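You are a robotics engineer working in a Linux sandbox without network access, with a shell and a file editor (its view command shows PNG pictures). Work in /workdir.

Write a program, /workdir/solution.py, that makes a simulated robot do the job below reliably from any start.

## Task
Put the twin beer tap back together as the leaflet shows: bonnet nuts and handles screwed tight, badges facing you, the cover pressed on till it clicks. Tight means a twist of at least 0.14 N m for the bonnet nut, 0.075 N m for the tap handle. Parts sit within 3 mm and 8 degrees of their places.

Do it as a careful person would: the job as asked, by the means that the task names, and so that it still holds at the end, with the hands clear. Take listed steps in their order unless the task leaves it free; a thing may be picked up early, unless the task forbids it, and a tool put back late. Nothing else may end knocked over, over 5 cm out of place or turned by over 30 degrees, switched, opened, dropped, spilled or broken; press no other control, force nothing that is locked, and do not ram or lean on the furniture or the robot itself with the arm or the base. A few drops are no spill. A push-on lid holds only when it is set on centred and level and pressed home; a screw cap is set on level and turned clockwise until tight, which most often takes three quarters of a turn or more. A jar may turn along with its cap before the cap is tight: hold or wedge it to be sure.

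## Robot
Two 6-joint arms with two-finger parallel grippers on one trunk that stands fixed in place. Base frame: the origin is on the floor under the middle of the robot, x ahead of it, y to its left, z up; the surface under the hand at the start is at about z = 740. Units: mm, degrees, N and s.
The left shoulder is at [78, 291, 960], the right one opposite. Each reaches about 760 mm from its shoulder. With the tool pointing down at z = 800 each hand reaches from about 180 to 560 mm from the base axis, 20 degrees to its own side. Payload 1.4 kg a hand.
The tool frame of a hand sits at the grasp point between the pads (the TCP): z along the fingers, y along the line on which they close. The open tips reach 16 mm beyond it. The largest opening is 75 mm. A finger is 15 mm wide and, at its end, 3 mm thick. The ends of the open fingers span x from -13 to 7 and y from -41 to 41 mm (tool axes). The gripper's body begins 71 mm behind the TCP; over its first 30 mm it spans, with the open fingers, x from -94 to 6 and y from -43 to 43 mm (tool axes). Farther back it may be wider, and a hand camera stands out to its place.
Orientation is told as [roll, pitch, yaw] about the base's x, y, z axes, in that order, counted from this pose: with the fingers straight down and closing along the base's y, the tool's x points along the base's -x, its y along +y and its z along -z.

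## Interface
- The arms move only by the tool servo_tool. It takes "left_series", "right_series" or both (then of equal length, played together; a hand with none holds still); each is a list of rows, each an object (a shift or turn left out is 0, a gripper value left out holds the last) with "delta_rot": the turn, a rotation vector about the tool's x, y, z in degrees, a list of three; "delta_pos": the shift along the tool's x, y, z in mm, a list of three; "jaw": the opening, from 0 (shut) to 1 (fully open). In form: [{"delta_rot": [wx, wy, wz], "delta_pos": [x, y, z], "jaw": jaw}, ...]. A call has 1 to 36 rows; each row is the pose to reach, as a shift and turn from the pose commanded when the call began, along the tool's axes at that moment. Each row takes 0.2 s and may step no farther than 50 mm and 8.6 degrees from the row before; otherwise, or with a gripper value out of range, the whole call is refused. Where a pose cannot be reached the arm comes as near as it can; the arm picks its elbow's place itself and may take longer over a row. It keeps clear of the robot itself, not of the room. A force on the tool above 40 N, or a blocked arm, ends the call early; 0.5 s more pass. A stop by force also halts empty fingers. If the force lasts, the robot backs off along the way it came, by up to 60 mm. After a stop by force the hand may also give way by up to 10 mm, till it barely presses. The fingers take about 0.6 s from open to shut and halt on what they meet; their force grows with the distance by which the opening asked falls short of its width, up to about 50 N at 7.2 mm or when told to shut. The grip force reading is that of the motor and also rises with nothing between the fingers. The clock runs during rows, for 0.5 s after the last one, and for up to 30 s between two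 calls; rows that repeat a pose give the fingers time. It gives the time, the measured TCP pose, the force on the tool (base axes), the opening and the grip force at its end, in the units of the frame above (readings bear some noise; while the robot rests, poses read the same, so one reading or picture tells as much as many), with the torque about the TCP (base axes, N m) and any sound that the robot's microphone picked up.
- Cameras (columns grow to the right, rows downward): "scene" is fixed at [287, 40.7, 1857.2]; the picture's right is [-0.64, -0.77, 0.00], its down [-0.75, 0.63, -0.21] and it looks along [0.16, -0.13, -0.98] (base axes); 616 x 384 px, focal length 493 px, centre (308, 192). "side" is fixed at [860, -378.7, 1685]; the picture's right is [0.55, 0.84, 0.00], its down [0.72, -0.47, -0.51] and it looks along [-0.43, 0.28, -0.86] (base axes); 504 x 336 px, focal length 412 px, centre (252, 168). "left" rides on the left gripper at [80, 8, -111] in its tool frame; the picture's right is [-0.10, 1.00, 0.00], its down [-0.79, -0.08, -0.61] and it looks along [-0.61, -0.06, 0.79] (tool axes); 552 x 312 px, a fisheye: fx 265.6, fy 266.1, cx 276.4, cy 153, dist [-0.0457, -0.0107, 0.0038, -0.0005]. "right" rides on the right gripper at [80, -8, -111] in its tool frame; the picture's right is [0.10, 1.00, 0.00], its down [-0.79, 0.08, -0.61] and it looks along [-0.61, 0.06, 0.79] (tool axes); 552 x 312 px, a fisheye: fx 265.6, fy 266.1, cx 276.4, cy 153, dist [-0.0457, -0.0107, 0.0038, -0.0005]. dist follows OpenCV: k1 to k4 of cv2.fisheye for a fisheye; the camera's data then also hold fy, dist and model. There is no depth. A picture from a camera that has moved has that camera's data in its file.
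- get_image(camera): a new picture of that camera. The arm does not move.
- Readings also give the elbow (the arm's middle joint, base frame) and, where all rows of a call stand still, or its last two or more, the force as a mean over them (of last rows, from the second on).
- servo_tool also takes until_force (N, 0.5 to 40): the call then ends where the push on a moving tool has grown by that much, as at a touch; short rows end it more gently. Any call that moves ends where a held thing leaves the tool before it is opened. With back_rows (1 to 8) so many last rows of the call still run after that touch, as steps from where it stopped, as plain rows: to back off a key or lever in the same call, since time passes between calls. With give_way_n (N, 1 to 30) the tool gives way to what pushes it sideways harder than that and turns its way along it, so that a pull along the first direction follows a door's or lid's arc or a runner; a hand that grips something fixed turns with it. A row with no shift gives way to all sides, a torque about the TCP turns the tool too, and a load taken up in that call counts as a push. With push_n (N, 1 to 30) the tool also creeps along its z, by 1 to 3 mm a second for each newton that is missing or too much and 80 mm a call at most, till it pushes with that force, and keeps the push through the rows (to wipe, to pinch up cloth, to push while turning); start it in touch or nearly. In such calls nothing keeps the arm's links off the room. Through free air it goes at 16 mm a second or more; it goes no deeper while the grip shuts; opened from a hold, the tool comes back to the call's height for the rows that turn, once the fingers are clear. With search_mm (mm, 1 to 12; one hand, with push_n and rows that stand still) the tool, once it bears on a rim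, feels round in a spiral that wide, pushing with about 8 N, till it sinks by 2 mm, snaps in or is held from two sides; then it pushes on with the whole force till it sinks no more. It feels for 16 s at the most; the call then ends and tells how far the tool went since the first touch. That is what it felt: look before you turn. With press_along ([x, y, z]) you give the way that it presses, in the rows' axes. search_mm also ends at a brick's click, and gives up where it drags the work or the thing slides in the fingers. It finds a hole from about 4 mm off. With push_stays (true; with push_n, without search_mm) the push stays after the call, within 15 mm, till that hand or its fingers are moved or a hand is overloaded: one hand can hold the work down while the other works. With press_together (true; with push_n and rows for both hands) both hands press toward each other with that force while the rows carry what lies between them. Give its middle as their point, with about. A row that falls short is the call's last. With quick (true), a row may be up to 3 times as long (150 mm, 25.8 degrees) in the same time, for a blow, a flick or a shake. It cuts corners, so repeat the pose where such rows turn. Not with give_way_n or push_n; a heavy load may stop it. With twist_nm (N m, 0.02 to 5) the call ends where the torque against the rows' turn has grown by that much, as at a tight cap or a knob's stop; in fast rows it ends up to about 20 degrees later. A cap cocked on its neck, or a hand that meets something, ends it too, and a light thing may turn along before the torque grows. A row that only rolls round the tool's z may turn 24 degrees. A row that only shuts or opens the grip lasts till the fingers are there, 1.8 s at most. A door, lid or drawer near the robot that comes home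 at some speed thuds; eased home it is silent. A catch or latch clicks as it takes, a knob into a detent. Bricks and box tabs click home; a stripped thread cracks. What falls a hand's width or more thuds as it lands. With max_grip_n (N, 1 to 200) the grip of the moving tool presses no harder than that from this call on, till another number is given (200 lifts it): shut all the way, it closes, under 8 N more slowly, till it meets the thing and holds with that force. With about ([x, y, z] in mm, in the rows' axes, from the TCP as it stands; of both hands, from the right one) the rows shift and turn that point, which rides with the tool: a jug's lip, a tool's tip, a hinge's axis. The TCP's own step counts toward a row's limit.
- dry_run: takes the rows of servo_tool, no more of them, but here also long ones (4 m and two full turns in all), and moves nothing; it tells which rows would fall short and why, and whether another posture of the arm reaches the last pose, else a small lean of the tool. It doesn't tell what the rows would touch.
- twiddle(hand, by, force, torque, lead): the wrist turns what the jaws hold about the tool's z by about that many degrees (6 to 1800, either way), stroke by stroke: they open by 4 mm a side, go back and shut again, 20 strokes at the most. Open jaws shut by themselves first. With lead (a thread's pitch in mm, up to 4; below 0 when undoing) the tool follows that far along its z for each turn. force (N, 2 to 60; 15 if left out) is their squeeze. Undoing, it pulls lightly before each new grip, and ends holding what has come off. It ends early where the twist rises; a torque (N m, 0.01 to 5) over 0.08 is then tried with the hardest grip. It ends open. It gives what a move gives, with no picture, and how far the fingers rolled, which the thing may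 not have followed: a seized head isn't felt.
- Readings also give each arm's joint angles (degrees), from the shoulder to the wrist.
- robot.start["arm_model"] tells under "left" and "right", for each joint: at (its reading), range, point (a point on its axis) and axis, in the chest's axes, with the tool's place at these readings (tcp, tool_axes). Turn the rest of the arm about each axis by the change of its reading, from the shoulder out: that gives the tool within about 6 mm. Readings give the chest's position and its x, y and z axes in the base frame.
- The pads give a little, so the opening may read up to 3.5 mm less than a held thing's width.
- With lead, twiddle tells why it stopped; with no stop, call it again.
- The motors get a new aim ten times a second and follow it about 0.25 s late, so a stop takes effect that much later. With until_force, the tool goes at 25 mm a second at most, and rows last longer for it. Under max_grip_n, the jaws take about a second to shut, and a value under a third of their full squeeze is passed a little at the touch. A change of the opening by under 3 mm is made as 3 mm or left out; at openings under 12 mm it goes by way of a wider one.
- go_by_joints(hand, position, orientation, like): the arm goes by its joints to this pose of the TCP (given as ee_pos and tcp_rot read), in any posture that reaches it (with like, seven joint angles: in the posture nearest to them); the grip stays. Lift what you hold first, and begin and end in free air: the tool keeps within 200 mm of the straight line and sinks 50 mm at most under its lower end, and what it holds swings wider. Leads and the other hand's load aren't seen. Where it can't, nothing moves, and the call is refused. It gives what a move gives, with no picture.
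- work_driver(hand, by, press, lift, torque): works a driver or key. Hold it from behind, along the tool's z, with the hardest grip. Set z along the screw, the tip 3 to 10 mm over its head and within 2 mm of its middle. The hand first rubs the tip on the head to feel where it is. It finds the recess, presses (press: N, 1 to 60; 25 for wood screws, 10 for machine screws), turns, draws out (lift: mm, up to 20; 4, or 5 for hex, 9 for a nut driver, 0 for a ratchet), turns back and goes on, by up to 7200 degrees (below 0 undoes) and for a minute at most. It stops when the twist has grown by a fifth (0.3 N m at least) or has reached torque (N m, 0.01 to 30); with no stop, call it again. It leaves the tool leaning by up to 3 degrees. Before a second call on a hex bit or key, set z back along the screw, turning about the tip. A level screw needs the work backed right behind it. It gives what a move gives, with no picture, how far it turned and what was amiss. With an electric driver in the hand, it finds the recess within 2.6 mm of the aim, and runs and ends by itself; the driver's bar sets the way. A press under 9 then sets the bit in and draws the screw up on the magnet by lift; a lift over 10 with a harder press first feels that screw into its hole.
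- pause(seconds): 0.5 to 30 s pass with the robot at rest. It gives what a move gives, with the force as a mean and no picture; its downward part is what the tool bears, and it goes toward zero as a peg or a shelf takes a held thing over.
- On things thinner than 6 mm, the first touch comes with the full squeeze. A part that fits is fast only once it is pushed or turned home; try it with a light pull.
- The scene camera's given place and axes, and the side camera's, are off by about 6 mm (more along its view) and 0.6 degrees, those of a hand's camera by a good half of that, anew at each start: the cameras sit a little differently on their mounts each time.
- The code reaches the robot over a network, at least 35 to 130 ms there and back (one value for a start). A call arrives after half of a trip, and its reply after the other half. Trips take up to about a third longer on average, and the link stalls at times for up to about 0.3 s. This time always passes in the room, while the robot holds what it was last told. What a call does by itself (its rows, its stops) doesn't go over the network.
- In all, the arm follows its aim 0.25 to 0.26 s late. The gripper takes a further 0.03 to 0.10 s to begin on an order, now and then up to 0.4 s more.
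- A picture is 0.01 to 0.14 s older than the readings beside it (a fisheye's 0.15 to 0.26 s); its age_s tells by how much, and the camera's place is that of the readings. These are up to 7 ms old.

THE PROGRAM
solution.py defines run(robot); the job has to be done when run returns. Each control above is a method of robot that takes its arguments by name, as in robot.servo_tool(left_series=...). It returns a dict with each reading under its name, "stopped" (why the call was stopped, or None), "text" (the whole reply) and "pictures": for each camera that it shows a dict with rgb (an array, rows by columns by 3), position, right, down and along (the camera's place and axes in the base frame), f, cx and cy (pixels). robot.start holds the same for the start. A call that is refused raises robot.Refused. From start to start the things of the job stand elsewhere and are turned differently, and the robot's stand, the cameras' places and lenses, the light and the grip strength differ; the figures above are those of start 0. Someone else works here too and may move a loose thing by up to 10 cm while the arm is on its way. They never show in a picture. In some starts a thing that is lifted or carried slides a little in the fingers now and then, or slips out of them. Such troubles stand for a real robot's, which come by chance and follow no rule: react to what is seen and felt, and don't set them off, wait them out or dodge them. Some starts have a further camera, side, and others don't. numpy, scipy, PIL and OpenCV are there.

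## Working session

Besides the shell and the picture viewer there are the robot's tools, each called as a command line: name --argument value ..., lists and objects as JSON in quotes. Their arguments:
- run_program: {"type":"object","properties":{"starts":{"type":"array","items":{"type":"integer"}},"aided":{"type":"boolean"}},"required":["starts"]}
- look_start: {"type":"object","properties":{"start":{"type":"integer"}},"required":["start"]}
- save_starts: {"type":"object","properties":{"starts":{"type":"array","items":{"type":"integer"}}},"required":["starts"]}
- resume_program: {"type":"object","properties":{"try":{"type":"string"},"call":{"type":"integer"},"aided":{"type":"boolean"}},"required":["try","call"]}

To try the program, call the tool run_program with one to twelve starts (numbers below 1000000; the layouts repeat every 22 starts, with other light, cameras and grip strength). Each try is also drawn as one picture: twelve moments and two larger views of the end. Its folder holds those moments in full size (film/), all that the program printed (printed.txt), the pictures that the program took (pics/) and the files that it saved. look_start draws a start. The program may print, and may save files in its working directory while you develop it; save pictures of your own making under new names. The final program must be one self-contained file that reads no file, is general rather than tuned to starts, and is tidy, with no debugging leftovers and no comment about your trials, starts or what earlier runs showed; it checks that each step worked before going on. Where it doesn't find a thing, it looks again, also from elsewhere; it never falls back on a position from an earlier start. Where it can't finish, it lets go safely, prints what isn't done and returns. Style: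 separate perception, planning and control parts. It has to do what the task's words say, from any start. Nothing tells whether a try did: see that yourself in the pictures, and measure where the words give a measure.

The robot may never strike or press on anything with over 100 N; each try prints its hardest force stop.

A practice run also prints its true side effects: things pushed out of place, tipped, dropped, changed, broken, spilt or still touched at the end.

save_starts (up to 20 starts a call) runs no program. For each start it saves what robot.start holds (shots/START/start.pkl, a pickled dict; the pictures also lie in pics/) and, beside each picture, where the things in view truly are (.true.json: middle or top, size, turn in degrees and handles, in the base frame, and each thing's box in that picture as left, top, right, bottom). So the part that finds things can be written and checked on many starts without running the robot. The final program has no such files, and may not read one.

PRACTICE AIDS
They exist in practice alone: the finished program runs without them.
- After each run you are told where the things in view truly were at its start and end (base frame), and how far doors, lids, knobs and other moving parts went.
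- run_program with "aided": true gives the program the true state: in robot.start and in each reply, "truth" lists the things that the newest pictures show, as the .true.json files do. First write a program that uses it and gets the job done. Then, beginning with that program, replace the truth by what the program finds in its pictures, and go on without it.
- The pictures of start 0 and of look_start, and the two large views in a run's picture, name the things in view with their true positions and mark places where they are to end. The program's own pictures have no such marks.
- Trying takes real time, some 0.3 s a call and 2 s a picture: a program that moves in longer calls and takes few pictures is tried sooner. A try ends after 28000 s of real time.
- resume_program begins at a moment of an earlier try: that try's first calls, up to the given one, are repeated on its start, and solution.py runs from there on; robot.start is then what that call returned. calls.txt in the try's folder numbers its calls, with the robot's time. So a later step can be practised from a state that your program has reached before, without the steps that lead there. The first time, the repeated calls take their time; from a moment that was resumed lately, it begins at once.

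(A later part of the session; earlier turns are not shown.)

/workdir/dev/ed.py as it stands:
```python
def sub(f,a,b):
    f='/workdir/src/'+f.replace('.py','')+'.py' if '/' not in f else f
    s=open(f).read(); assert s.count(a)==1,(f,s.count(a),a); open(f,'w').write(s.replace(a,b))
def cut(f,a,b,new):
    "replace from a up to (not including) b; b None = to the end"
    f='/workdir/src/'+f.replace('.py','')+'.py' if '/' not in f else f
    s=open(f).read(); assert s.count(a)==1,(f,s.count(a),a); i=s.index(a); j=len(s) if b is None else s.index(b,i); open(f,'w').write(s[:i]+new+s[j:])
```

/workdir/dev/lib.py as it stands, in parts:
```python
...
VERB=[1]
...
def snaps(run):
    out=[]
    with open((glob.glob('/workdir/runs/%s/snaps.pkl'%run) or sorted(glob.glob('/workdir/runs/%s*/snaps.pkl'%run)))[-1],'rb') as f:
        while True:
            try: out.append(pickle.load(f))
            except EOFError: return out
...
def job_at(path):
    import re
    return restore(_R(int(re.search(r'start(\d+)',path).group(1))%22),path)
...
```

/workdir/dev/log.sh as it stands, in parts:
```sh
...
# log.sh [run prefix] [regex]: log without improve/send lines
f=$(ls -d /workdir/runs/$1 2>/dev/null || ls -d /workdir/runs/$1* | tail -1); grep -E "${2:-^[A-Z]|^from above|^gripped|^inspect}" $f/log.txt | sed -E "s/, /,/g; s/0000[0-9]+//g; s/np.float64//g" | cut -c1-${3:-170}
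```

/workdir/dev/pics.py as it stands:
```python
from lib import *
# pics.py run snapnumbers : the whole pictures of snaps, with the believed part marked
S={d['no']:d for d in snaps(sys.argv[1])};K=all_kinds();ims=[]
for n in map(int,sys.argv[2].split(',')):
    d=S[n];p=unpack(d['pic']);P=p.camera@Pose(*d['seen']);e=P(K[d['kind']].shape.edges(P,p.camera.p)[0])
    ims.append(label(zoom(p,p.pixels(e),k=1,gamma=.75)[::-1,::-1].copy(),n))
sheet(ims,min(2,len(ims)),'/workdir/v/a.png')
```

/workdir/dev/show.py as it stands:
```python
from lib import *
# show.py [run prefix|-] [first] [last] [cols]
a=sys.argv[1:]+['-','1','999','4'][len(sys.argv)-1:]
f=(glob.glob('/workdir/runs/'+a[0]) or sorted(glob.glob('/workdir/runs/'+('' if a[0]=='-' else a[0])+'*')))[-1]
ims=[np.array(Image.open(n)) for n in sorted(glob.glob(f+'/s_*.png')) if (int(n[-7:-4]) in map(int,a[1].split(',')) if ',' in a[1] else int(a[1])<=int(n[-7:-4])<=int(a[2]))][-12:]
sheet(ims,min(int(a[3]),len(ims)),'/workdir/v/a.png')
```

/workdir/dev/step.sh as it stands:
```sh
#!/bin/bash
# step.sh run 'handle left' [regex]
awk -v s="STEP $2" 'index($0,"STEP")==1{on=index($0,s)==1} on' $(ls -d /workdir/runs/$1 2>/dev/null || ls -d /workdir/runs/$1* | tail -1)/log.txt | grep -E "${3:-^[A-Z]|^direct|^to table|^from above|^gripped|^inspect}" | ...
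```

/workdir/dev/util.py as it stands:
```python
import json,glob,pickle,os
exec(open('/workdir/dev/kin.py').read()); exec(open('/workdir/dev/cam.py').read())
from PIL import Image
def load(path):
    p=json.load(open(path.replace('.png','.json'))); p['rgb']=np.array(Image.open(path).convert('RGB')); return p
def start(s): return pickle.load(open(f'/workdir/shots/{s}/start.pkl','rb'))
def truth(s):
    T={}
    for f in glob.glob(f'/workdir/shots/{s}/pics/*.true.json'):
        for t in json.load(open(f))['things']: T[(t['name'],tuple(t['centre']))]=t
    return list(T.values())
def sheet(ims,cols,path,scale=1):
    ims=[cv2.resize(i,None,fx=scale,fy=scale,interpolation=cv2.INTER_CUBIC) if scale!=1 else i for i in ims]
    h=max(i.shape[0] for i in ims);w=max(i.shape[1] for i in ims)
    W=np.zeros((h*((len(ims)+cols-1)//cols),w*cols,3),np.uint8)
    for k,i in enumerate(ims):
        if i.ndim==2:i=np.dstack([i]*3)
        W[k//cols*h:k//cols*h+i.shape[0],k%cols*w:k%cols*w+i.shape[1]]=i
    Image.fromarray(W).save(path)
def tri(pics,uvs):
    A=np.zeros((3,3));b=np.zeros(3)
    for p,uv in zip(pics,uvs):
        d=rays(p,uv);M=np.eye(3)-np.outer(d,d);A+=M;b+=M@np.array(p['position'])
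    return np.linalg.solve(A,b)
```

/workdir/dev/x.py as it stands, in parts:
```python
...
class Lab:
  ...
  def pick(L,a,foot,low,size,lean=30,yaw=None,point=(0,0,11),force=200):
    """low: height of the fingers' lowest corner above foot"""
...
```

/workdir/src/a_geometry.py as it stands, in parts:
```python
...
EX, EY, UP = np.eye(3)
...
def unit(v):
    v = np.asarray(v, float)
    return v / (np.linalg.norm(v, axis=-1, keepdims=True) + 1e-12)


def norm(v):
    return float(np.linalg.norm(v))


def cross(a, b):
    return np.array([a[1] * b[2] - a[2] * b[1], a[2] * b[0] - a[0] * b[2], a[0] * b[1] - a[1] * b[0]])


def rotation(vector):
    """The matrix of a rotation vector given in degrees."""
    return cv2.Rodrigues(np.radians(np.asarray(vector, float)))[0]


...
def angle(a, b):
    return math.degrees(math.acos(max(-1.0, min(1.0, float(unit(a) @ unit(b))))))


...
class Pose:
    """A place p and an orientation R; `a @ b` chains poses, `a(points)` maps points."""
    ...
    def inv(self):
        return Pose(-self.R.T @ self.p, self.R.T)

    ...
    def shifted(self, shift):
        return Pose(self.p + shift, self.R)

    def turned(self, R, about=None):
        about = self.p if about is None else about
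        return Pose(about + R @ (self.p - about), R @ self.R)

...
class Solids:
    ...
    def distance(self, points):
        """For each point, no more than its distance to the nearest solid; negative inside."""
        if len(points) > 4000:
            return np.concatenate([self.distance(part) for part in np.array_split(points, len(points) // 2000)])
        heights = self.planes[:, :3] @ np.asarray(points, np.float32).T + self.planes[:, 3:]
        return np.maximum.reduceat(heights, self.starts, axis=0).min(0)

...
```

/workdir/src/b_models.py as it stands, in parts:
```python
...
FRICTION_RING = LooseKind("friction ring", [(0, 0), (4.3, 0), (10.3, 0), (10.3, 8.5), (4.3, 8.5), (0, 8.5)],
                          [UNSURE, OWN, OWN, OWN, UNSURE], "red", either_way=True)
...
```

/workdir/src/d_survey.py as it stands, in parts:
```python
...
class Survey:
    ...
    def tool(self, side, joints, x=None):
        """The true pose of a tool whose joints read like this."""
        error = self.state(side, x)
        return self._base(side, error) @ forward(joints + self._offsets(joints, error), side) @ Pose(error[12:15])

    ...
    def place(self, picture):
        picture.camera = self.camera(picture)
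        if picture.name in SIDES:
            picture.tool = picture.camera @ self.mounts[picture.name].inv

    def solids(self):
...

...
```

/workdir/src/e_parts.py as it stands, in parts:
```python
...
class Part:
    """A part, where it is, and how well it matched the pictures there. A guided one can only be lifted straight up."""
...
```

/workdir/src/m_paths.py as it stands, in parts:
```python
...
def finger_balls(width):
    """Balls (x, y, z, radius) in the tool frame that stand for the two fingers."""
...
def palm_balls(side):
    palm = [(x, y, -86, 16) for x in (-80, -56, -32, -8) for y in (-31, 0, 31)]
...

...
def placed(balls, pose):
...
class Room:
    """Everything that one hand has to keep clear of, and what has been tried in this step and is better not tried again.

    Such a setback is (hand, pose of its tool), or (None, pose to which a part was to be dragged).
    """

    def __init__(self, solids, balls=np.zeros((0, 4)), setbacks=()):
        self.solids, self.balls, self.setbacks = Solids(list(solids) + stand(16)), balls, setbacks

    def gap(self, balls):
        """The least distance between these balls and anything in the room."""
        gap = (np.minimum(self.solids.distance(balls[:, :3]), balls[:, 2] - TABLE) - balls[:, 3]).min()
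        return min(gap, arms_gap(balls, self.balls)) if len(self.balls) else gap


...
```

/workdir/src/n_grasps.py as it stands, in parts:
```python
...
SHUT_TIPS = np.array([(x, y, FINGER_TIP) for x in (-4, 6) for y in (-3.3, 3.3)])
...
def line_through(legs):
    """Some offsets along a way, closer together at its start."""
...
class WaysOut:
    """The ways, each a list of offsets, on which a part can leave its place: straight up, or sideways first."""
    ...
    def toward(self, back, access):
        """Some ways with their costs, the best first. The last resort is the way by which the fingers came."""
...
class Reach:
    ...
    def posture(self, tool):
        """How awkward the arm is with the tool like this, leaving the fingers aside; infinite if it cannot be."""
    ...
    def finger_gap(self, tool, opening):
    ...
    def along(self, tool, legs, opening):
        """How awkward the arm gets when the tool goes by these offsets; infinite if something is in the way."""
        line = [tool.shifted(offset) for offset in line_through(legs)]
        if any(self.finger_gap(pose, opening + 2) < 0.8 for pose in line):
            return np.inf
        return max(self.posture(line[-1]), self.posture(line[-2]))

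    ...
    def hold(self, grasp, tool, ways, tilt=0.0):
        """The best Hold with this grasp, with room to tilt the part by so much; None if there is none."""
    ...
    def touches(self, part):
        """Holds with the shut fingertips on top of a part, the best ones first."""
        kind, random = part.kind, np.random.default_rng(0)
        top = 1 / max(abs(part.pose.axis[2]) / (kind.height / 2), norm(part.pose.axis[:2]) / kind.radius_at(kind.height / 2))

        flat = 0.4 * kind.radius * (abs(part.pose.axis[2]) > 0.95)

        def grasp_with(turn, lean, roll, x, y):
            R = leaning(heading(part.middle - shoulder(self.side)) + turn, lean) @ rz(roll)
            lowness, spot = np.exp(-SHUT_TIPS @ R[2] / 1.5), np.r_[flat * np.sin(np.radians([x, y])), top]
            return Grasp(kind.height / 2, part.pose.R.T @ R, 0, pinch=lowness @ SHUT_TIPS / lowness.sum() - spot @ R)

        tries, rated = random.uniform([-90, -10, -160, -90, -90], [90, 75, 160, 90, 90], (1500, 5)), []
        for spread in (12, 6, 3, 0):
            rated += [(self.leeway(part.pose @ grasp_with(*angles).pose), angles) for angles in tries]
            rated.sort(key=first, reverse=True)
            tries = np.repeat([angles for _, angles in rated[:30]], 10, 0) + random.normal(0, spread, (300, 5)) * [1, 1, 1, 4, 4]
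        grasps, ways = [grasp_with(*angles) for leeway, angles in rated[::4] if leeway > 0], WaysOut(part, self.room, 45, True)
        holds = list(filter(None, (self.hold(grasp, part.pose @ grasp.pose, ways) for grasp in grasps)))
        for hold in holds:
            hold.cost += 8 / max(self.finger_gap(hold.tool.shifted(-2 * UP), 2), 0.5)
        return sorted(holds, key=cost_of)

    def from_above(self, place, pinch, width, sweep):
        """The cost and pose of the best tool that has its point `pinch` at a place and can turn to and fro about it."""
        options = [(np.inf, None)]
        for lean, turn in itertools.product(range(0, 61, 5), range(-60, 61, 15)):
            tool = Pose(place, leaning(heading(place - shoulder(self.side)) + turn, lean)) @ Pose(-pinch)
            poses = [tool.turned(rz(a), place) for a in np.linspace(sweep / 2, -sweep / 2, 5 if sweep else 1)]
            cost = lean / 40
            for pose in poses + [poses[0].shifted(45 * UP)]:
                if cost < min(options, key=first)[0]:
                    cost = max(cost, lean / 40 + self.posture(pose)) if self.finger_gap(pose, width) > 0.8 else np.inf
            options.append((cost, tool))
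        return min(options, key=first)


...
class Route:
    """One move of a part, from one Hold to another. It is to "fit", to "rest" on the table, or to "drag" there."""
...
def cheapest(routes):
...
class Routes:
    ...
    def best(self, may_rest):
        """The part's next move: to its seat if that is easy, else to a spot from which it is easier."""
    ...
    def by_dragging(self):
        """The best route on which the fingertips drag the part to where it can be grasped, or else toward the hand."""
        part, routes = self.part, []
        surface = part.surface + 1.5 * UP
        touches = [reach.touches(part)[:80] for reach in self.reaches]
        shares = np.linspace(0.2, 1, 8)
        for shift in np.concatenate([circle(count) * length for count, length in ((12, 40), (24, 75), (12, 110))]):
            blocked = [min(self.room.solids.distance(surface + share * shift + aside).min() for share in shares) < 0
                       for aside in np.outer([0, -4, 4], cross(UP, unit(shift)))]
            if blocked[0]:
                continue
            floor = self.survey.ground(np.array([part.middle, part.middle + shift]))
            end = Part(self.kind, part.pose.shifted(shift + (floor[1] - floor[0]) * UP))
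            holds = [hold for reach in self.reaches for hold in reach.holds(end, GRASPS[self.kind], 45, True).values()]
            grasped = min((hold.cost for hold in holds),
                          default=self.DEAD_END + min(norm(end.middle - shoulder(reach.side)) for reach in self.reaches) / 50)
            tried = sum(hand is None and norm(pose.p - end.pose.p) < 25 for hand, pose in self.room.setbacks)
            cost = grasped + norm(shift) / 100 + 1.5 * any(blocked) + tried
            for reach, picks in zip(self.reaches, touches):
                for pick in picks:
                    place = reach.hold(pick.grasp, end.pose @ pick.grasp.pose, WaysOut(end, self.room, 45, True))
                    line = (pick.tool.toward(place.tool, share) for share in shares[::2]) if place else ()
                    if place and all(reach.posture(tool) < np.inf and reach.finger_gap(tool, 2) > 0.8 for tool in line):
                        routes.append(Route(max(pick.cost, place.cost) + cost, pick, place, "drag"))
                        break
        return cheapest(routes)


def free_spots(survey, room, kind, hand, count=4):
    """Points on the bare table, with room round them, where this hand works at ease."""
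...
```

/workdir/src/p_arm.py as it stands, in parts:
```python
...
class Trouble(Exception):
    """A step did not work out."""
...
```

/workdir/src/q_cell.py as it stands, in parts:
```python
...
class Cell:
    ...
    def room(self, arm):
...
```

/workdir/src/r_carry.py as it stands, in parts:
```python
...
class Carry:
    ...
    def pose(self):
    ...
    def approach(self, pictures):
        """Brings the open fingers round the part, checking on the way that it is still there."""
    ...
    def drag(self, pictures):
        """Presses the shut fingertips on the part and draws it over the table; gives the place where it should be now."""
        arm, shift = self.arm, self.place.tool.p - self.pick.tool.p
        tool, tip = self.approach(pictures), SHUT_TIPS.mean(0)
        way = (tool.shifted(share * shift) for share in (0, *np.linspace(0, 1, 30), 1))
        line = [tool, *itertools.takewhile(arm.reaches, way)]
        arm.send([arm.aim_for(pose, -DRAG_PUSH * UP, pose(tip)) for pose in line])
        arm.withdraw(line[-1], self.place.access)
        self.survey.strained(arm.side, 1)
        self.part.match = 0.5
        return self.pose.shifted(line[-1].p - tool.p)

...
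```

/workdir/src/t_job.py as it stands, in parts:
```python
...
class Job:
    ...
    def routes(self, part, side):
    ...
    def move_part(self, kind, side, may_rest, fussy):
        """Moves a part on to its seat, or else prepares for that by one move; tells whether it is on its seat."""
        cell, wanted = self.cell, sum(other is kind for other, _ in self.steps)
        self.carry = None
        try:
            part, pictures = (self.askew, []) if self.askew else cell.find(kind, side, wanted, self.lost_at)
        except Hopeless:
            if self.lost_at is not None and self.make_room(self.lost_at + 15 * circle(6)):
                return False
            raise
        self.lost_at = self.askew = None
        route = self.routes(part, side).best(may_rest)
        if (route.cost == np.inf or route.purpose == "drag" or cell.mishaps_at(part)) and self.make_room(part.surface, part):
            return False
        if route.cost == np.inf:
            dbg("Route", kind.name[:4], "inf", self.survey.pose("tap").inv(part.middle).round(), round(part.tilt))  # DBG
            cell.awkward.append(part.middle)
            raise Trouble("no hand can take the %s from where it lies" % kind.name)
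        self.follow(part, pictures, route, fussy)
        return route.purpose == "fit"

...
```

```bash
cd /workdir && cat > /tmp/e.py <<'E'
from ed import *
sub('n_grasps','''kind, random = part.kind, np.random.default_rng(0)''','''kind, random = part.kind, np.random.default_rng(len(self.room.setbacks))''')
sub('n_grasps','''for spread in (12, 6, 3, 0):''','''for spread in (12, 8, 5, 3, 2, 0):''')
sub('n_grasps','''((12, 40), (24, 75), (12, 110))''','''((12, 25), (12, 45), (24, 75), (12, 110))''')
sub('t_job','''            cell.awkward.append(part.middle)
            raise Trouble("no hand''','''            cell.awkward.append(part.middle)
            cell.setbacks.append((None, part.pose))
            raise Trouble("no hand''')
sub('m_paths','''or (None, pose to which a part was to be dragged).''','''or (None, pose of a part that did not help).''')
E
dev/py /tmp/e.py; cat > /tmp/d4.py <<'E'
from lib import *
VERB[0]=0
def say(r,tap):
    return '%s %.1f %s%d to %s'%(r.purpose,r.cost,r.pick.side[0],angle(r.pick.tool.axis,-UP),tap.inv((r.place.tool@r.place.grasp.pose.inv).p).round().tolist()) if r.pick else 'NO'
for run,y in (('075_start62',-57),('073_start45',57)):
  for dx,dy in ((0,0),(-2,2),(1,2)):
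    J=job_at('%s/cp_7.pkl'%run);C=J.cell;S=C.survey;tap=S.pose('tap')
    part=Part(FRICTION_RING,tap@Pose((38+dx,y+dy,5.7)))
    C.parts=[p for p in C.parts if not (p.kind is FRICTION_RING) and norm(p.middle-part.middle)>40];o=[];t=time.time()
    for n in range(4):
        r=J.routes(part,'right').best(n==0);o.append(say(r,tap))
        if not r.pick: C.setbacks.append((None,part.pose));continue
        if r.purpose!='drag':break
        part=Part(part.kind,r.place.tool@r.place.grasp.pose.inv);C.setbacks.append((None,part.pose))
    print(run,dx,dy,o,round(time.time()-t),flush=True)
E
dev/py /tmp/d4.py
```

```text
075_start62 0 0 ['drag 29.1 r24 to [38.0, -82.0, 6.0]', 'drag 28.1 r52 to [51.0, -60.0, 0.0]', 'drag 7.2 r31 to [51.0, -135.0, 0.0]', 'fit 1.4 r30 to [-75.0, -70.0, 114.0]'] 20
075_start62 -2 2 ['NO', 'drag 30.7 r24 to [36.0, -80.0, 6.0]', 'drag 29.5 r49 to [49.0, -58.0, 0.0]', 'drag 10.3 r23 to [61.0, -80.0, 0.0]'] 26
075_start62 1 2 ['drag 28.8 r21 to [39.0, -80.0, 6.0]', 'drag 28.1 r31 to [52.0, -58.0, 0.0]', 'drag 7.1 r30 to [52.0, -133.0, 0.0]', 'fit 1.4 r30 to [-75.0, -70.0, 114.0]'] 20
073_start45 0 0 ['drag 9.1 l54 to [60.0, 96.0, 0.0]', 'fit 3.1 l40 to [-75.0, -70.0, 114.0]'] 8
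073_start45 -2 2 ['drag 28.7 l51 to [23.0, 81.0, 6.0]', 'drag 28.2 l53 to [45.0, 68.0, 0.0]', 'NO', 'drag 30.2 l52 to [84.0, 46.0, 0.0]'] 25
073_start45 1 2 ['drag 6.5 l53 to [58.0, 131.0, 0.0]', 'fit 1.6 l30 to [-75.0, -70.0, 114.0]'] 8
```

```bash
cd /workdir && cat > /tmp/e.py <<'E'
from ed import *
sub('n_grasps','''    def from_above(self''','''    def drag_end(self, pick, end):
        """The Hold at the end of a drag, during which the tool may swing a little to spare the arm; None if there is none."""
        level = end.pose @ pick.grasp.pose
        pivot = unit(cross(pick.tool.axis, level.p - pick.tool.p))
        for turn in (0, 7, 14):
            tool = level.turned(rotation(turn * pivot), level(SHUT_TIPS.mean(0)))
            line = (pick.tool.toward(tool, share) for share in (1, 0.75, 0.5, 0.25))
            if all(self.posture(pose) < np.inf and self.finger_gap(pose, 2) > 0.8 for pose in line):
                return self.hold(pick.grasp, tool, WaysOut(end, self.room, 45, True))
        return None

    def from_above(self''')
cut('n_grasps','''                for pick in picks:
                    place = reach.hold''','''        return cheapest(routes)


def free_spots''','''                drags = ((pick, place) for pick in picks for place in [reach.drag_end(pick, end)] if place)
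                routes += [Route(max(pick.cost, place.cost) + cost, pick, place, "drag")
                           for pick, place in itertools.islice(drags, 1)]
''')
sub('r_carry','''        arm, shift = self.arm, self.place.tool.p - self.pick.tool.p
        tool, tip = self.approach(pictures), SHUT_TIPS.mean(0)
        way = (tool.shifted(share * shift) for share in (0, *np.linspace(0, 1, 30), 1))
''','''        arm, tool, tip = self.arm, self.approach(pictures), SHUT_TIPS.mean(0)
        end = self.place.tool.shifted(tool.p - self.pick.tool.p)
        way = (tool.toward(end, share) for share in (0, *np.linspace(0, 1, 30), 1))
''')
sub('r_carry','''self.pose.shifted(line[-1].p - tool.p)''','''self.pose.shifted(line[-1](tip) - tool(tip))''')
E
cat dev/ed.py; dev/py /tmp/e.py; grep -n "def by_dragging" -A32 src/n_grasps.py; sed -i 's/tap.inv((r.place.tool@r.place.grasp.pose.inv).p)/tap.inv(r.place.tool(SHUT_TIPS.mean(0)))/; s/part=Part(part.kind,r.place.tool@r.place.grasp.pose.inv)/part=Part(part.kind,part.pose.shifted(r.place.tool(SHUT_TIPS.mean(0))-r.pick.tool(SHUT_TIPS.mean(0))))/' /tmp/d4.py; dev/py /tmp/d4.py
```

```text
def sub(f,a,b):
    f='/workdir/src/'+f.replace('.py','')+'.py' if '/' not in f else f
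    s=open(f).read(); assert s.count(a)==1,(f,s.count(a),a); open(f,'w').write(s.replace(a,b))
def cut(f,a,b,new):
    "replace from a up to (not including) b; b None = to the end"
    f='/workdir/src/'+f.replace('.py','')+'.py' if '/' not in f else f
    s=open(f).read(); assert s.count(a)==1,(f,s.count(a),a); i=s.index(a); j=len(s) if b is None else s.index(b,i); open(f,'w').write(s[:i]+new+s[j:])
319:    def by_dragging(self):
320-        """The best route on which the fingertips drag the part to where it can be grasped, or else toward the hand."""
321-        part, routes = self.part, []
322-        surface = part.surface + 1.5 * UP
323-        touches = [reach.touches(part)[:80] for reach in self.reaches]
324-        shares = np.linspace(0.2, 1, 8)
325-        for shift in np.concatenate([circle(count) * length for count, length in ((12, 25), (12, 45), (24, 75), (12, 110))]):
326-            blocked = [min(self.room.solids.distance(surface + share * shift + aside).min() for share in shares) < 0
327-                       for aside in np.outer([0, -4, 4], cross(UP, unit(shift)))]
328-            if blocked[0]:
329-                continue
330-            floor = self.survey.ground(np.array([part.middle, part.middle + shift]))
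331-            end = Part(self.kind, part.pose.shifted(shift + (floor[1] - floor[0]) * UP))
332-            holds = [hold for reach in self.reaches for hold in reach.holds(end, GRASPS[self.kind], 45, True).values()]
333-            grasped = min((hold.cost for hold in holds),
334-                          default=self.DEAD_END + min(norm(end.middle - shoulder(reach.side)) for reach in self.reaches) / 50)
335-            tried = sum(hand is None and norm(pose.p - end.pose.p) < 25 for hand, pose in self.room.setbacks)
336-            cost = grasped + norm(shift) / 100 + 1.5 * any(blocked) + tried
337-            for reach, picks in zip(self.reaches, touches):
338-                drags = ((pick, place) for pick in picks for place in [reach.drag_end(pick, end)] if place)
339-                routes += [Route(max(pick.cost, place.cost) + cost, pick, place, "drag")
340-                           for pick, place in itertools.islice(drags, 1)]
341-        return cheapest(routes)
342-
343-
344-def free_spots(survey, room, kind, hand, count=4):
345-    """Points on the bare table, with room round them, where this hand works at ease."""
346-    points = survey.bare[survey.bare[:, 0] > 265]
347-    gaps = room.solids.distance(points + 3 * UP) - kind.height / 2
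348-    offsets = points[:, :2] - shoulder(hand)[:2]
349-    costs = np.abs(np.linalg.norm(offsets, axis=1) - 370) / 100 + np.abs(points[:, 1]) / 600 + 60 / np.maximum(gaps, 1)
350-    costs[gaps < 25] = np.inf
351-    spots = []
075_start62 0 0 ['drag 7.9 r20 to [62.0, -127.0, 10.0]', 'fit 1.4 r20 to [-73.0, -70.0, 118.0]'] 7
075_start62 -2 2 ['drag 19.6 r25 to [78.0, -79.0, 10.0]', 'fit 1.7 r20 to [-73.0, -70.0, 118.0]'] 7
075_start62 1 2 ['drag 7.0 r21 to [65.0, -126.0, 10.0]', 'fit 1.4 r20 to [-73.0, -70.0, 118.0]'] 8
073_start45 0 0 ['drag 6.2 l51 to [78.0, 122.0, 11.0]', 'fit 1.7 l40 to [-72.0, -72.0, 119.0]'] 8
073_start45 -2 2 ['drag 6.3 l51 to [76.0, 126.0, 11.0]', 'fit 1.7 l40 to [-72.0, -72.0, 119.0]'] 8
073_start45 1 2 ['drag 6.0 l49 to [80.0, 126.0, 11.0]', 'fit 1.7 l30 to [-73.0, -72.0, 118.0]'] 9
```

```bash
cd /workdir && awk '/^STEP friction ring left/,/^STEP bonnet/' runs/073_start45/log.txt | grep -E -A1 "^(Route fric drag|  send l 3[0-9] )|^T " | grep -E "^(Route|T |  send l 3[0-9])" | cut -c1-150 | head -40; grep -n "def ground" -A14 src/d_survey.py
```

```text
Route fric drag 30.43 ('left', 62, 62) [38.0, 57.0, 10.0] 0
T 61 fricti - fit 0.00 off [-20.1, 34.8, 5.7] tilt 0 F [2, 0, 0]
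T 62 fricti - fit 0.00 off [-20.1, 34.8, 5.7] tilt 0 F [-7, 0, 2]
  send l 33 to [594.0, 26.3, 750.1] err [1.3, 0.1, 3.5] [-0.5, -0.9, -0.3] F [-9.4, 1.9, 3.7] T [-0.03, -0.14, -0.09] w 0.0 34.9  
Route fric drag 8.57 ('left', 57, 57) [46.0, 45.0, 8.0] 24
T 63 fricti - fit 0.00 off [0.0, -110.2, 0.1] tilt 24 F [-5, 1, 1]
T 64 fricti - fit 0.00 off [0.0, -110.2, 0.1] tilt 24 F [-8, 1, 2]
  send l 33 to [575.2, 158.2, 754.7] err [0.4, -1.8, 3.3] [-0.5, -0.3, 0.3] F [-5.2, -1.3, 1.8] T [0.0, -0.06, 0.01] w 0.0 35.1  
T 65 fricti - fit 0.68 off [20.7, -397.1, -104.6] tilt 49 F [-5, 0, 0]
T 66 fricti - fit 0.70 off [20.7, -397.1, -104.3] tilt 49 F [-1, 0, 1]
T 67 fricti H fit 0.65 off [19.6, -396.4, -63.9] tilt 48 F [0, -1, -2]
T 68 fricti H fit 0.70 off [-3.7, 1.0, 51.3] tilt 0 F [3, 3, -1]
T 69 fricti H fit 0.70 off [0.1, 0.4, 42.2] tilt 0 F [-1, 1, 2]
T 70 fricti H fit 0.72 off [0.6, -2.7, 29.5] tilt 0 F [-2, -2, 2]
T 71 fricti H fit 0.69 off [2.4, 1.1, 2.0] tilt 1 F [-4, -3, 0]
T 72 fricti - fit 0.78 off [0.9, 0.9, 0.1] tilt 3 F [0, 0, -2]
Route fric drag 8.17 ('left', 52, 52) [47.0, 47.0, 8.0] 22
T 73 fricti - fit 0.00 off [-0.1, -111.8, -0.1] tilt 22 F [7, -1, -3]
T 74 fricti - fit 0.00 off [-0.1, -111.8, -0.1] tilt 22 F [-6, 2, 1]
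  send l 33 to [578.1, 161.3, 752.4] err [0.9, -0.1, 1.5] [0.1, -0.1, 0.1] F [-4.0, -0.5, 0.7] T [0.0, 0.02, 0.01] w 0.0 35.1  
Route fric drag 8.5 ('left', 40, 40) [48.0, 47.0, 7.0] 21
T 75 fricti - fit 0.00 off [0.2, -109.8, 0.0] tilt 21 F [-11, 4, 0]
T 76 fricti - fit 0.00 off [0.2, -109.8, 0.0] tilt 21 F [1, 0, 0]
  send l 33 to [579.6, 158.3, 755.3] err [0.4, -0.7, -0.8] [0.2, 0.1, 0.2] F [2.6, 0.0, -2.1] T [0.0, -0.01, 0.06] w 0.0 34.4  
Route fric drag 5.35 ('left', 46, 46) [50.0, 71.0, 10.0] 90
T 77 fricti - fit 0.00 off [-19.9, -34.5, -0.2] tilt 90 F [-7, 1, 1]
T 78 fricti - fit 0.00 off [-20.0, -34.5, -0.2] tilt 90 F [-4, 0, 2]
  send l 33 to [602.1, 110.4, 763.9] err [0.8, 0.1, 0.5] [0.2, 0.1, 0.2] F [-9.7, 0.4, 2.7] T [0.02, -0.03, 0.05] w 0.0 35.4  
Route fric drag 4.91 ('left', 52, 52) [55.0, 75.0, 4.0] 1
T 79 fricti - fit 0.84 off [0.2, -110.3, 0.0] tilt 2 F [5, 0, 0]
T 80 fricti - fit 0.82 off [0.3, -111.0, -0.2] tilt 2 F [2, 0, 0]
  send l 33 to [586.4, 185.7, 758.2] err [1.1, -4.8, 5.9] [-1.4, -0.4, 0.3] F [-7.6, -2.9, 3.3] T [0.0, -0.01, -0.02] w 0.0 35.1  
T 81 fricti - fit 0.85 off [127.2, 257.9, -113.8] tilt 1 F [2, 0, 2]
T 82 fricti - fit 0.81 off [127.5, 257.9, -113.8] tilt 1 F [1, 0, 1]
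T 83 fricti H fit 0.79 off [126.1, 258.1, -71.7] tilt 1 F [1, 0, -2]
T 84 fricti H fit 0.68 off [-1.9, -3.2, 50.7] tilt 0 F [5, -6, 0]
T 85 fricti H fit 0.67 off [-0.7, 0.4, 42.3] tilt 0 F [-2, 0, 2]
T 86 fricti H fit 0.67 off [0.4, 1.1, 38.8] tilt 0 F [1, -1, 0]
T 87 fricti H fit 0.68 off [1.1, 0.5, 39.8] tilt 0 F [-3, 3, -1]
T 88 fricti H fit 0.74 off [-0.6, 1.1, 29.4] tilt 0 F [-2, 2, -1]
179:    def ground(self, points):
180-        """The height of the table, a board or the tap's plate under these points."""
181-        heights = np.full(points.shape[:-1], TABLE)
182-        for name in self.known:
183-            corners, local = self.shapes[name].hulls[0], self.pose(name).inv(points)
184-            over = ((local > corners[0]) & (local < corners[-1]))[..., :2].all(-1)
185-            heights[over] = TABLE + corners[-1, 2]
186-        return heights
187-
188-    def find_walls(self, pictures):
189-        """Takes whatever lies beyond the mat's left and right edges for walls."""
190-        tap, reaches = self.pose("tap"), np.arange(300.0, 1100, 10)
191-        for s in (1, -1):
192-            points = tap(np.array(grid(np.arange(-330.0, 200, 25), s * reaches, 0)).reshape(-1, len(reaches), 3))
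193-            seen, green = (votes.sum(0) for votes in self._mat_votes(pictures, points))
```

```bash
cd /workdir && rm -f v/a.png; dev/py show.py 073_start45 62,64,74,76,78,80 0 6
```

```text
(no output)
```

View /workdir/v/a.png

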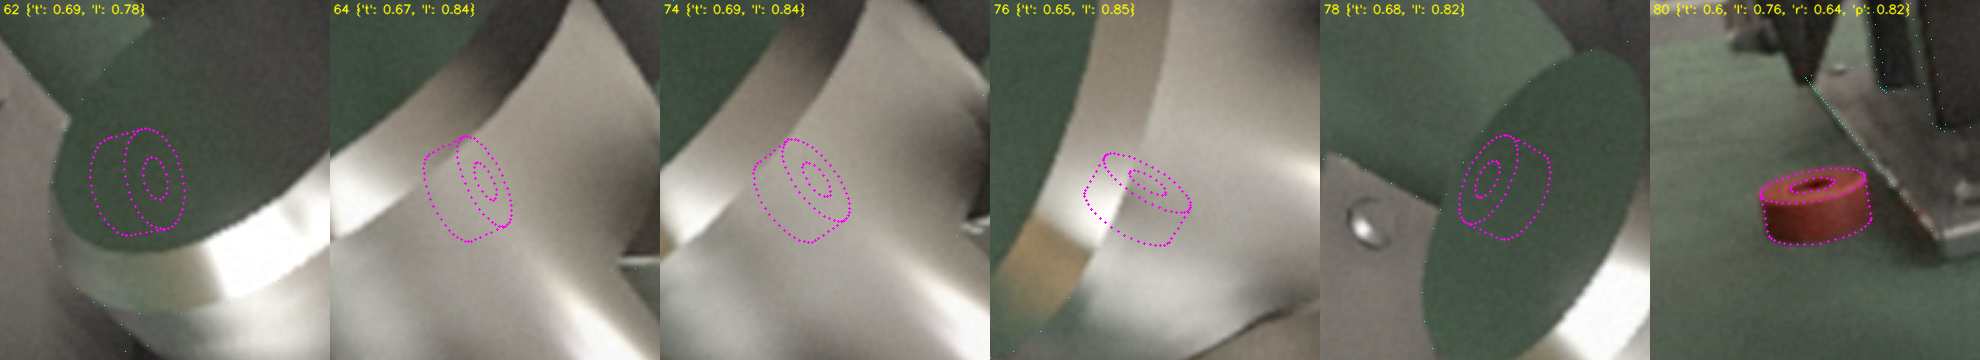

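```bash
cd /workdir && sed -n 412,421p runs/075_start54/log.txt | cut -c1-170; n=$(grep -n "passed its limit" runs/075_start57/log.txt | cut -d: -f1); sed -n "$((n-14)),$((n+12))p" runs/075_start57/log.txt | grep -v "^improve" | cut -c1-170; awk -v n=$n 'NR<n && /^STEP/{s=$0} END{print s}' runs/075_start57/log.txt
```

```text
measure seat ring [(89, -2, 0.38, 0.48), (0, 174, 0.23, 0.33), (29, -83, 0.38, 0.2)]
Route seat drag 2.17 ('left', 50, 50) [-113.0, -57.0, 9.0] 91
improve right doubt 4.0 ['part'] [[54.0, 76.0]]
improve right doubt 2.2 ['part'] [[41.0, 59.0]]
  send r 17 to [241.6, -284.3, 1011.3] err [2.6, 2.3, 1.1] [0.4, 0.2, 0.7] F [0.7, 0.8, -0.1] T [0.03, -0.02, 0.03] w 12.0 0.0  
  send l 15 to [462.7, -7.3, 819.3] err [-0.6, 2.3, 1.3] [0.3, 0.0, -0.0] F [-3.3, 1.9, 1.9] T [0.05, 0.0, -0.03] w 0.0 39.4  
  send l 2 to [463.1, -9.6, 817.0] err [-1.0, 2.3, 0.3] [0.3, -0.1, 0.1] F [-3.0, 2.6, 1.4] T [0.07, 0.05, -0.04] w 0.0 39.2  
improve left doubt 2.9 ['tap', 'left board', 'right board', 'part'] [[351.0, 569.0], [0.0, 0.0], [63.0, 107.0], [67.0, 86.0]]
T 25 seat r - fit 0.79 off [35.2, -19.8, 0.0] tilt 92 F [-3, 3, 1]
  send l 4 to [463.9, -9.6, 804.6] err [-0.3, 2.6, 14.5] [-1.2, 0.9, -0.0] F [-4.3, 4.2, 2.9] T [-0.01, 0.03, -0.02] w 0.0 0.0  stops so far: 1, the hardest at 46 N / sto
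  send r 24 to [498.5, -95.0, 859.6] err [11.5, 3.9, 17.7] [1.6, -4.6, 0.0] F [-2.5, -0.4, 5.1] T [-0.01, -0.12, 0.0] w 33.2 55.6  
slide? 1 112.6 171.23 118.36 171.1 [0.07, -0.07, 1.41, -0.02, 0.64, 0.15]
T 79 bonnet H fit 0.66 off [2.1, 0.7, 8.8] tilt 4 F [-2, 0, 5]
TRY lower bonnet nut 2.2 7 [6.0, 3.64, 0.0]
  send r 24 to [499.1, -93.7, 860.9] err [12.2, 5.7, 18.9] [2.0, -4.8, -0.0] F [5.7, 3.3, -1.5] T [0.02, -0.08, -0.02] w 33.0 54.6  
slide? 1 56.15 167.49 74.79 118.4 [-0.34, -0.01, 3.51, -0.15, -6.97, 0.05]
SLID
T 80 bonnet H fit 0.63 off [6.4, 3.0, 8.1] tilt 11 F [6, 3, -2]
  send r 15 to [495.2, -95.6, 861.8] err [3.3, 1.0, -20.1] [3.9, -7.1, 0.1] F [-3.2, -1.2, -0.6] T [0.05, -0.05, -0.01] w 32.5 51.5  stops so far: 1, the hardest at 40 N 
  send r 4 to [492.7, -95.2, 882.0] err [-2.6, -0.1, -3.9] [-0.1, 0.7, 0.0] F [-0.6, -0.2, -2.6] T [0.07, -0.04, 0.09] w 32.5 52.3  stops so far: 1, the hardest at 40 N
  send r 2 to [493.3, -96.1, 882.4] err [-3.2, -1.0, -5.5] [-0.1, 1.1, 0.0] F [1.3, -0.3, -2.1] T [0.06, 0.04, -0.04] w 32.5 52.2  stops so far: 1, the hardest at 40 N
  send r 2 to [494.9, -96.1, 886.1] err [-2.6, -1.5, -3.7] [-0.3, 1.0, -0.0] F [3.5, 0.8, -0.5] T [-0.01, 0.01, -0.03] w 32.5 52.0  stops so far: 1, the hardest at 40 N
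slide? 1 52.18 108.59 72.24 108.9 [1.27, -0.19, 0.45, 0.71, -3.92, -0.51]
SLID
T 81 bonnet H fit 0.66 off [-1.2, -2.9, 29.1] tilt 4 F [4, 1, 0]
  send r 2 to [497.5, -94.4, 889.5] err [-1.9, -1.1, -2.1] [-0.3, 0.1, -0.0] F [-2.1, -2.0, -1.4] T [0.02, -0.06, -0.02] w 32.5 52.0  stops so far: 1, the hardest at 40 N
STEP bonnet nut left
```

```bash
cd /workdir && dev/step.sh 075_start57 'bonnet nut left' '^(T |TRY|TROUBLE|Route|gripped|SLID|  send r 24)' 130 | head -34; cat > /tmp/c1.py <<'E'
from lib import *
VERB[0]=0
J=job_at('075_start54/cp_11.pkl');C=J.cell;S=C.survey;tap=S.pose('tap')
sn={s['no']:s for s in snaps('075_start54')}
T=Pose(*sn[25]['pic']['tool']);room=Room(S.solids())
for p in ([463.1,-9.6,817.0],[463.5,-9.6,810],[463.9,-9.6,804.6],[464,-12,790],[464,-12,772]):
    t=Pose(p,T.R);o=[]
    for name,b in (('fing',finger_balls(2)),('palm',palm_balls('left'))):
        B=placed(b,t);g=room.solids.distance(B[:,:3])-B[:,3];k=np.argmin(g);o.append((name,round(g[k],1),b[k].round().tolist(),tap.inv(B[k,:3]).round().tolist()))
    print(p,o)
print(tap.R.T@T.R)
E
dev/py /tmp/c1.py | sed 's/np.float64//g'; rm -f v/a.png; dev/py pics.py 075_start54 24,25
```

```text
Route bonn fit 2.41 ('right',22,70) [-221.0,247.0,17.0] 89
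T 59 - fit 0.63 off [-130.6,168.6,-75.5] tilt 89 F [-2,-5,1]
T 60 - fit 0.60 off [-130.4,168.5,-75.5] tilt 89 F [-2,-5,1]
gripped 33.2 34.0
T 61 H fit 0.70 off [-130.4,167.6,-34.7] tilt 90 F [1,3,-3]
T 62 H fit 0.67 off [-2.6,-6.3,71.6] tilt 1 F [2,0,0]
T 63 H fit 0.60 off [1.8,0.6,31.5] tilt 0 F [-2,-2,2]
T 64 H fit 0.60 off [0.4,1.7,30.6] tilt 0 F [0,-1,0]
T 65 H fit 0.61 off [0.1,1.4,30.2] tilt 0 F [1,1,-1]
TRY lower bonnet nut 20.2 1 [0.0,0.0,0.0]
  send r 24 to [500.6,-92.0,872.6] err [-2.8,-1.4,-4.5] [-0.5,1.1,0.1] F [-0.2,0.2,-1.2] T [-0.04,0.02,-0.01] w 33.2 55.6  
T 66 H fit 0.64 off [-0.7,0.4,18.4] tilt 0 F [0,0,-1]
T 67 H fit 0.68 off [-0.5,0.7,11.3] tilt 0 F [-1,0,2]
TRY lower bonnet nut 2.2 1 [0.0,0.0,0.0]
  send r 24 to [504.1,-91.4,860.6] err [0.3,-0.3,1.6] [-0.0,-0.2,-0.3] F [-1.6,-1.2,-0.1] T [0.01,-0.03,-0.02] w 33.2 55.8  
SLID
T 68 H fit 0.69 off [9.0,5.0,9.4] tilt 7 F [-2,-1,0]
T 69 H fit 0.65 off [1.6,-0.6,32.3] tilt 0 F [2,0,-1]
T 70 H fit 0.63 off [1.3,0.0,32.2] tilt 0 F [-1,-2,0]
T 71 H fit 0.66 off [0.1,0.9,30.9] tilt 0 F [-1,-2,0]
TRY lower bonnet nut 20.2 1 [0.0,0.0,0.0]
  send r 24 to [502.0,-92.7,880.0] err [3.2,2.1,6.8] [0.6,-1.6,0.1] F [-0.6,-0.4,2.6] T [-0.02,0.01,-0.02] w 33.2 55.5  
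T 72 H fit 0.64 off [5.9,2.5,29.4] tilt 3 F [-1,0,3]
TRY lower bonnet nut 20.2 4 [4.73,2.0,0.0]
  send r 24 to [496.2,-96.7,872.6] err [2.0,0.0,2.4] [0.1,-1.0,-0.2] F [1.7,1.7,-1.2] T [0.05,-0.15,-0.06] w 33.2 55.8  
T 73 H fit 0.68 off [-0.6,-0.6,20.1] tilt 2 F [2,2,-1]
T 74 H fit 0.66 off [2.3,-0.3,13.0] tilt 1 F [-1,0,0]
T 75 H fit 0.67 off [1.8,-0.1,11.7] tilt 0 F [-1,0,0]
T 76 H fit 0.67 off [1.3,0.1,12.1] tilt 1 F [4,1,0]
TRY lower bonnet nut 2.2 1 [0.0,0.0,0.0]
  send r 24 to [501.4,-92.6,860.7] err [8.2,3.2,12.8] [1.2,-3.3,0.0] F [0.8,-0.2,2.6] T [0.05,-0.1,-0.02] w 33.2 55.6  
T 77 H fit 0.68 off [5.0,2.7,9.5] tilt 2 F [1,0,3]
TRY lower bonnet nut 2.2 4 [4.02,2.18,0.0]
  send r 24 to [498.8,-94.1,860.7] err [9.7,3.8,15.9] [1.3,-4.0,0.1] F [0.6,-0.8,1.1] T [0.04,-0.13,0.01] w 33.2 55.8  
[463.1, -9.6, 817.0] [('fing', (2.0), [4.0, -3.0, 15.0, 2.0], [-116.0, -61.0, 65.0]), ('palm', (40.8), [-56.0, 31.0, -86.0, 16.0], [-108.0, 14.0, 162.0])]
[463.5, -9.6, 810] [('fing', (0.3), [-3.0, -3.0, 15.0, 2.0], [-110.0, -62.0, 63.0]), ('palm', (37.6), [-44.0, 36.0, -120.0, 24.0], [-130.0, 40.0, 167.0])]
[463.9, -9.6, 804.6] [('fing', (0.9), [-3.0, -3.0, 15.0, 2.0], [-110.0, -62.0, 58.0]), ('palm', (32.2), [-44.0, 36.0, -120.0, 24.0], [-130.0, 40.0, 161.0])]
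[464, -12, 790] [('fing', (2.2), [-15.0, -4.0, 0.0, 3.0], [-110.0, -58.0, 62.0]), ('palm', (25.2), [-44.0, 36.0, -120.0, 24.0], [-130.0, 38.0, 147.0])]
[464, -12, 772] [('fing', (5.6), [4.0, -3.0, 6.0, 2.0], [-120.0, -58.0, 27.0]), ('palm', (20.5), [-13.0, 36.0, -120.0, 24.0], [-151.0, 43.0, 107.0])]
[[-0.69  0.52  0.51]
 [ 0.17  0.8  -0.58]
 [-0.7  -0.31 -0.64]]
```

View /workdir/v/a.png

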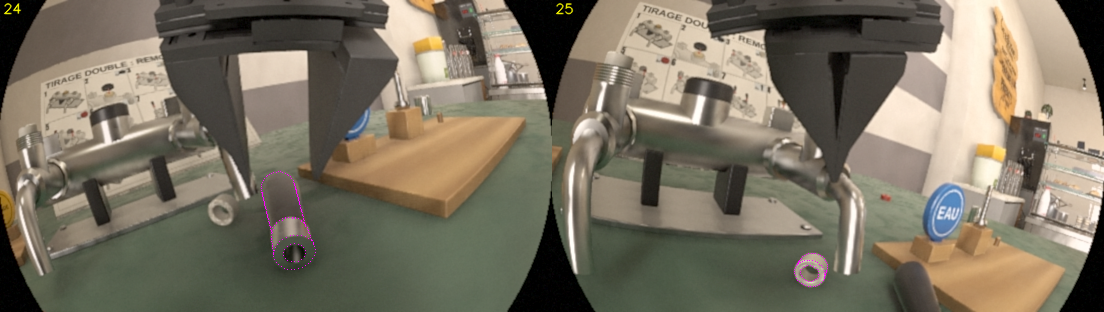

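```bash
cd /workdir && sed -n 76,165p src/m_paths.py; dev/step.sh 075_start54 'seat ring right' '^(TROUBLE|Route|gripped|inspect|NARROW|measure)' 120 | head -24
```

```text
def between(a, b, step):
    count = max(1, math.ceil(joint_way(a, b) / step))
    return [a + (b - a) * (k + 1) / count for k in range(count)]


def find_path(start, goal, gap_at, side, margin, count):
    """Joint-space corners from start to goal along which gap_at stays roomy; None if there is no such path."""
    ends = [(joints, gap_at(joints)) for joints in (start, goal)]

    def spare(joints):
        return gap_at(joints) - min([margin] + [gap - 2 + margin / 150 * joint_way(joints, end) for end, gap in ends])

    def clear(a, b):
        """Whether the straight way is free. The less room there is to spare, the shorter the steps that are checked."""
        done, length = 0.0, joint_way(a, b)
        while done < length:
            room = spare(a + (b - a) * done / length)
            if room < 0:
                return False
            done += min(4 + 0.6 * room, 40)
        return True

    nodes, random = [start, goal], np.random.default_rng(0)
    for end in (start, goal):
        pose = forward(end, side)
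        inward = unit((shoulder(side) - pose.p) * [1, 1, 0])
        nodes += [inverse(pose.shifted(UP * up + inward * back), side)
                  for up, back in ((40, 0), (90, 0), (150, 0), (60, 60), (120, 100), (200, 100), (0, 100))]
        nodes += [inverse(pose.shifted(UP * up - pose.axis * 60), side) for up in (0, 100)]
    nodes += [start + random.uniform() * (goal - start) + random.normal(0, 1, 6) * [12, 20, 15, 20, 10, 10]
              - [0, 15, 0, 0, 0, 0] for _ in range(count)]
    nodes = nodes[:2] + [joints for joints in nodes[2:] if joint_room(joints) > 3 and spare(joints) >= 0]
    cost = np.array([[joint_way(a, b) + 30 for b in nodes] for a in nodes])
    checked = set()
    for _ in range(4 * count):
        route, before = [1], dijkstra(cost, indices=0, return_predecessors=True)[1]
        while route[0] > 0:
            route.insert(0, before[route[0]])
        if route[0] < 0:
            return None
        for a, b in zip(route, route[1:]):
            if (a, b) not in checked and not clear(nodes[a], nodes[b]):
                cost[a, b] = cost[b, a] = np.inf
                break
            checked.add((a, b))
        else:
            return [nodes[k] for k in route]
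    return None


def rows_along(corners, side):
    """Poses of the tool along a path in joint space, as far apart as one row may go."""
    rows = [(forward(corners[0], side), corners[0])]
    for a, b in zip(corners, corners[1:]):
        steps = [(forward(joints, side), joints) for joints in between(a, b, 5)]
        for step, (pose, joints) in zip(steps, steps[1:]):
            last, last_joints = rows[-1]
            if norm(pose.p - last.p) > 40 or norm(turn_of(pose.R @ last.R.T)) > 7.5 or np.abs(joints - last_joints).max() > 8:
                rows.append(step)
        rows.append(steps[-1])
    return [pose for pose, _ in rows[1:]]


def viewpoints(survey, side, room, target, wish, blockers, earlier):
    """A few (cost, joint readings) at which a hand's camera sees a point beyond the fingertips.

    The best are near the wished (turn, lean, distance), have no blockers in the way, and differ from the earlier pictures.
    """
    mount, bearing = survey.mounts[side], heading(target - shoulder(side))
    sight, points, rated = mount.R @ rx(14) @ UP, target + 3 * UP + 10 * circle(6), []
    for change in itertools.product(range(-120, 121, 20), range(-50, 41, 10), (0, 70, 160)):
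        turn, lean, distance = np.add(wish, change)
        R = leaning(bearing + turn, lean)
        eye = target - distance * R @ sight
        joints = survey.joints_for(side, Pose(eye - R @ mount.p, R))
        if survey.joint_room(side, joints) >= 3 and joints[2] > 30:
            hidden = blockers.hide(points, eye).sum()
            likeness = sum(max(0.0, 1 - angle(eye - target, picture.camera.p - target) / 25) for picture in earlier)
            grazing = max(0.0, angle(eye - target, UP) - 60)
            cost = np.abs(change) @ [1 / 40, 1 / 20, 1 / 100] + 1.5 * hidden + 4 * likeness + grazing / 5
            rated += [(cost, joints)] * bool(hidden < 5)
    hand = np.concatenate([finger_balls(75), palm_balls(side)])
    roomy = ((cost, joints) for cost, joints in sorted(rated, key=first)
             if room.gap(np.concatenate([placed(hand, survey.tool(side, joints)), link_balls(joints, side)[1]])) >= 20)
    return list(itertools.islice(roomy, 3))
measure seat ring [(91,148,0.95,0.75),(0,137,0.93,0.55),(29,151,0.92,0.56)]
inspect seat ring [509.26,59.18,748.93] 90.87 0.85
Route seat drag 1.9 ('left',50,50) [-73.0,19.0,9.0] 91
measure seat ring [(0,131,0.36,0.0)]
inspect seat ring [136.81,-131.31,745.84] 0.18 0.18
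measure seat ring []
inspect seat ring [481.85,31.08,748.9] 90.0 0.0
measure seat ring [(48,59,0.89,0.8),(89,152,0.73,0.53),(0,-161,0.49,0.52)]
inspect seat ring [393.53,-15.63,752.0] 47.95 0.82
measure handle [(87,-32,0.93,0.73),(87,-32,0.93,0.73)]
measure seat ring [(73,59,0.74,0.64),(56,61,0.76,0.57),(91,-116,0.73,0.51),(89,60,0.71,0.53)]
inspect seat ring [539.61,341.2,758.93] 72.94 0.66
measure handle [(87,-31,0.86,0.72),(87,-31,0.86,0.72)]
measure seat ring [(90,-5,0.38,0.26),(0,-94,0.37,0.26),(37,-6,0.31,0.29)]
inspect seat ring [160.93,73.72,748.91] 90.07 0.32
measure seat ring [(89,135,0.92,0.75),(47,127,0.84,0.58),(0,166,0.76,0.6)]
inspect seat ring [468.37,-16.21,748.98] 88.52 0.84
measure handle [(87,-33,0.81,0.75),(87,-33,0.82,0.75)]
measure seat ring [(0,129,0.21,0.49),(43,-2,-0.07,0.4),(89,-1,-0.14,0.28)]
measure handle [(87,-32,0.93,0.7),(88,-31,0.93,0.7)]
inspect handle [422.91,-33.75,750.48] 87.31 0.81
measure seat ring [(90,-57,0.67,0.68),(57,154,0.75,0.65),(55,150,0.77,0.63),(58,169,0.62,0.71)]
Route hand rest 2.18 ('left',44,40) [-159.0,-75.0,10.0] 87
gripped 19.9 20.5
```

```bash
cd /workdir && (dev/py t25.py 0 1 2 3 4 5 6 7 8 9 10 > /tmp/before_a.txt 2>&1 &  dev/py t25.py 11 12 13 14 15 16 17 18 19 20 21 > /tmp/before_b.txt 2>&1; wait); cat > /tmp/e.py <<'E'
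from ed import *
sub('n_grasps','''        line = [tool.shifted(offset) for offset in line_through(legs)]
        if any(self.finger_gap(pose, opening + 2) < 0.8 for pose in line):
            return np.inf
''','''        line = [tool.shifted(offset) for offset in line_through(legs)]
        if any(self.finger_gap(pose, opening + 2) < min(0.8 + norm(pose.p - tool.p) / 10, 5) for pose in line):
            return np.inf
''')
E
dev/py /tmp/e.py; (dev/py t25.py 0 1 2 3 4 5 6 7 8 9 10 > /tmp/after_a.txt 2>&1 &  dev/py t25.py 11 12 13 14 15 16 17 18 19 20 21 > /tmp/after_b.txt 2>&1; wait); f(){ cat $1_a.txt $1_b.txt | sed -E 's/\([0-9]+s\)//g; s/ [0-9]+s / /'; }; f /tmp/before > /tmp/b.txt; f /tmp/after > /tmp/a.txt; diff /tmp/b.txt /tmp/a.txt | grep '^[<>]' | sort -k2,2n -s | cut -c1-330; grep -c NO /tmp/a.txt /tmp/b.txt
```

```text
/tmp/a.txt:0
/tmp/b.txt:0
```

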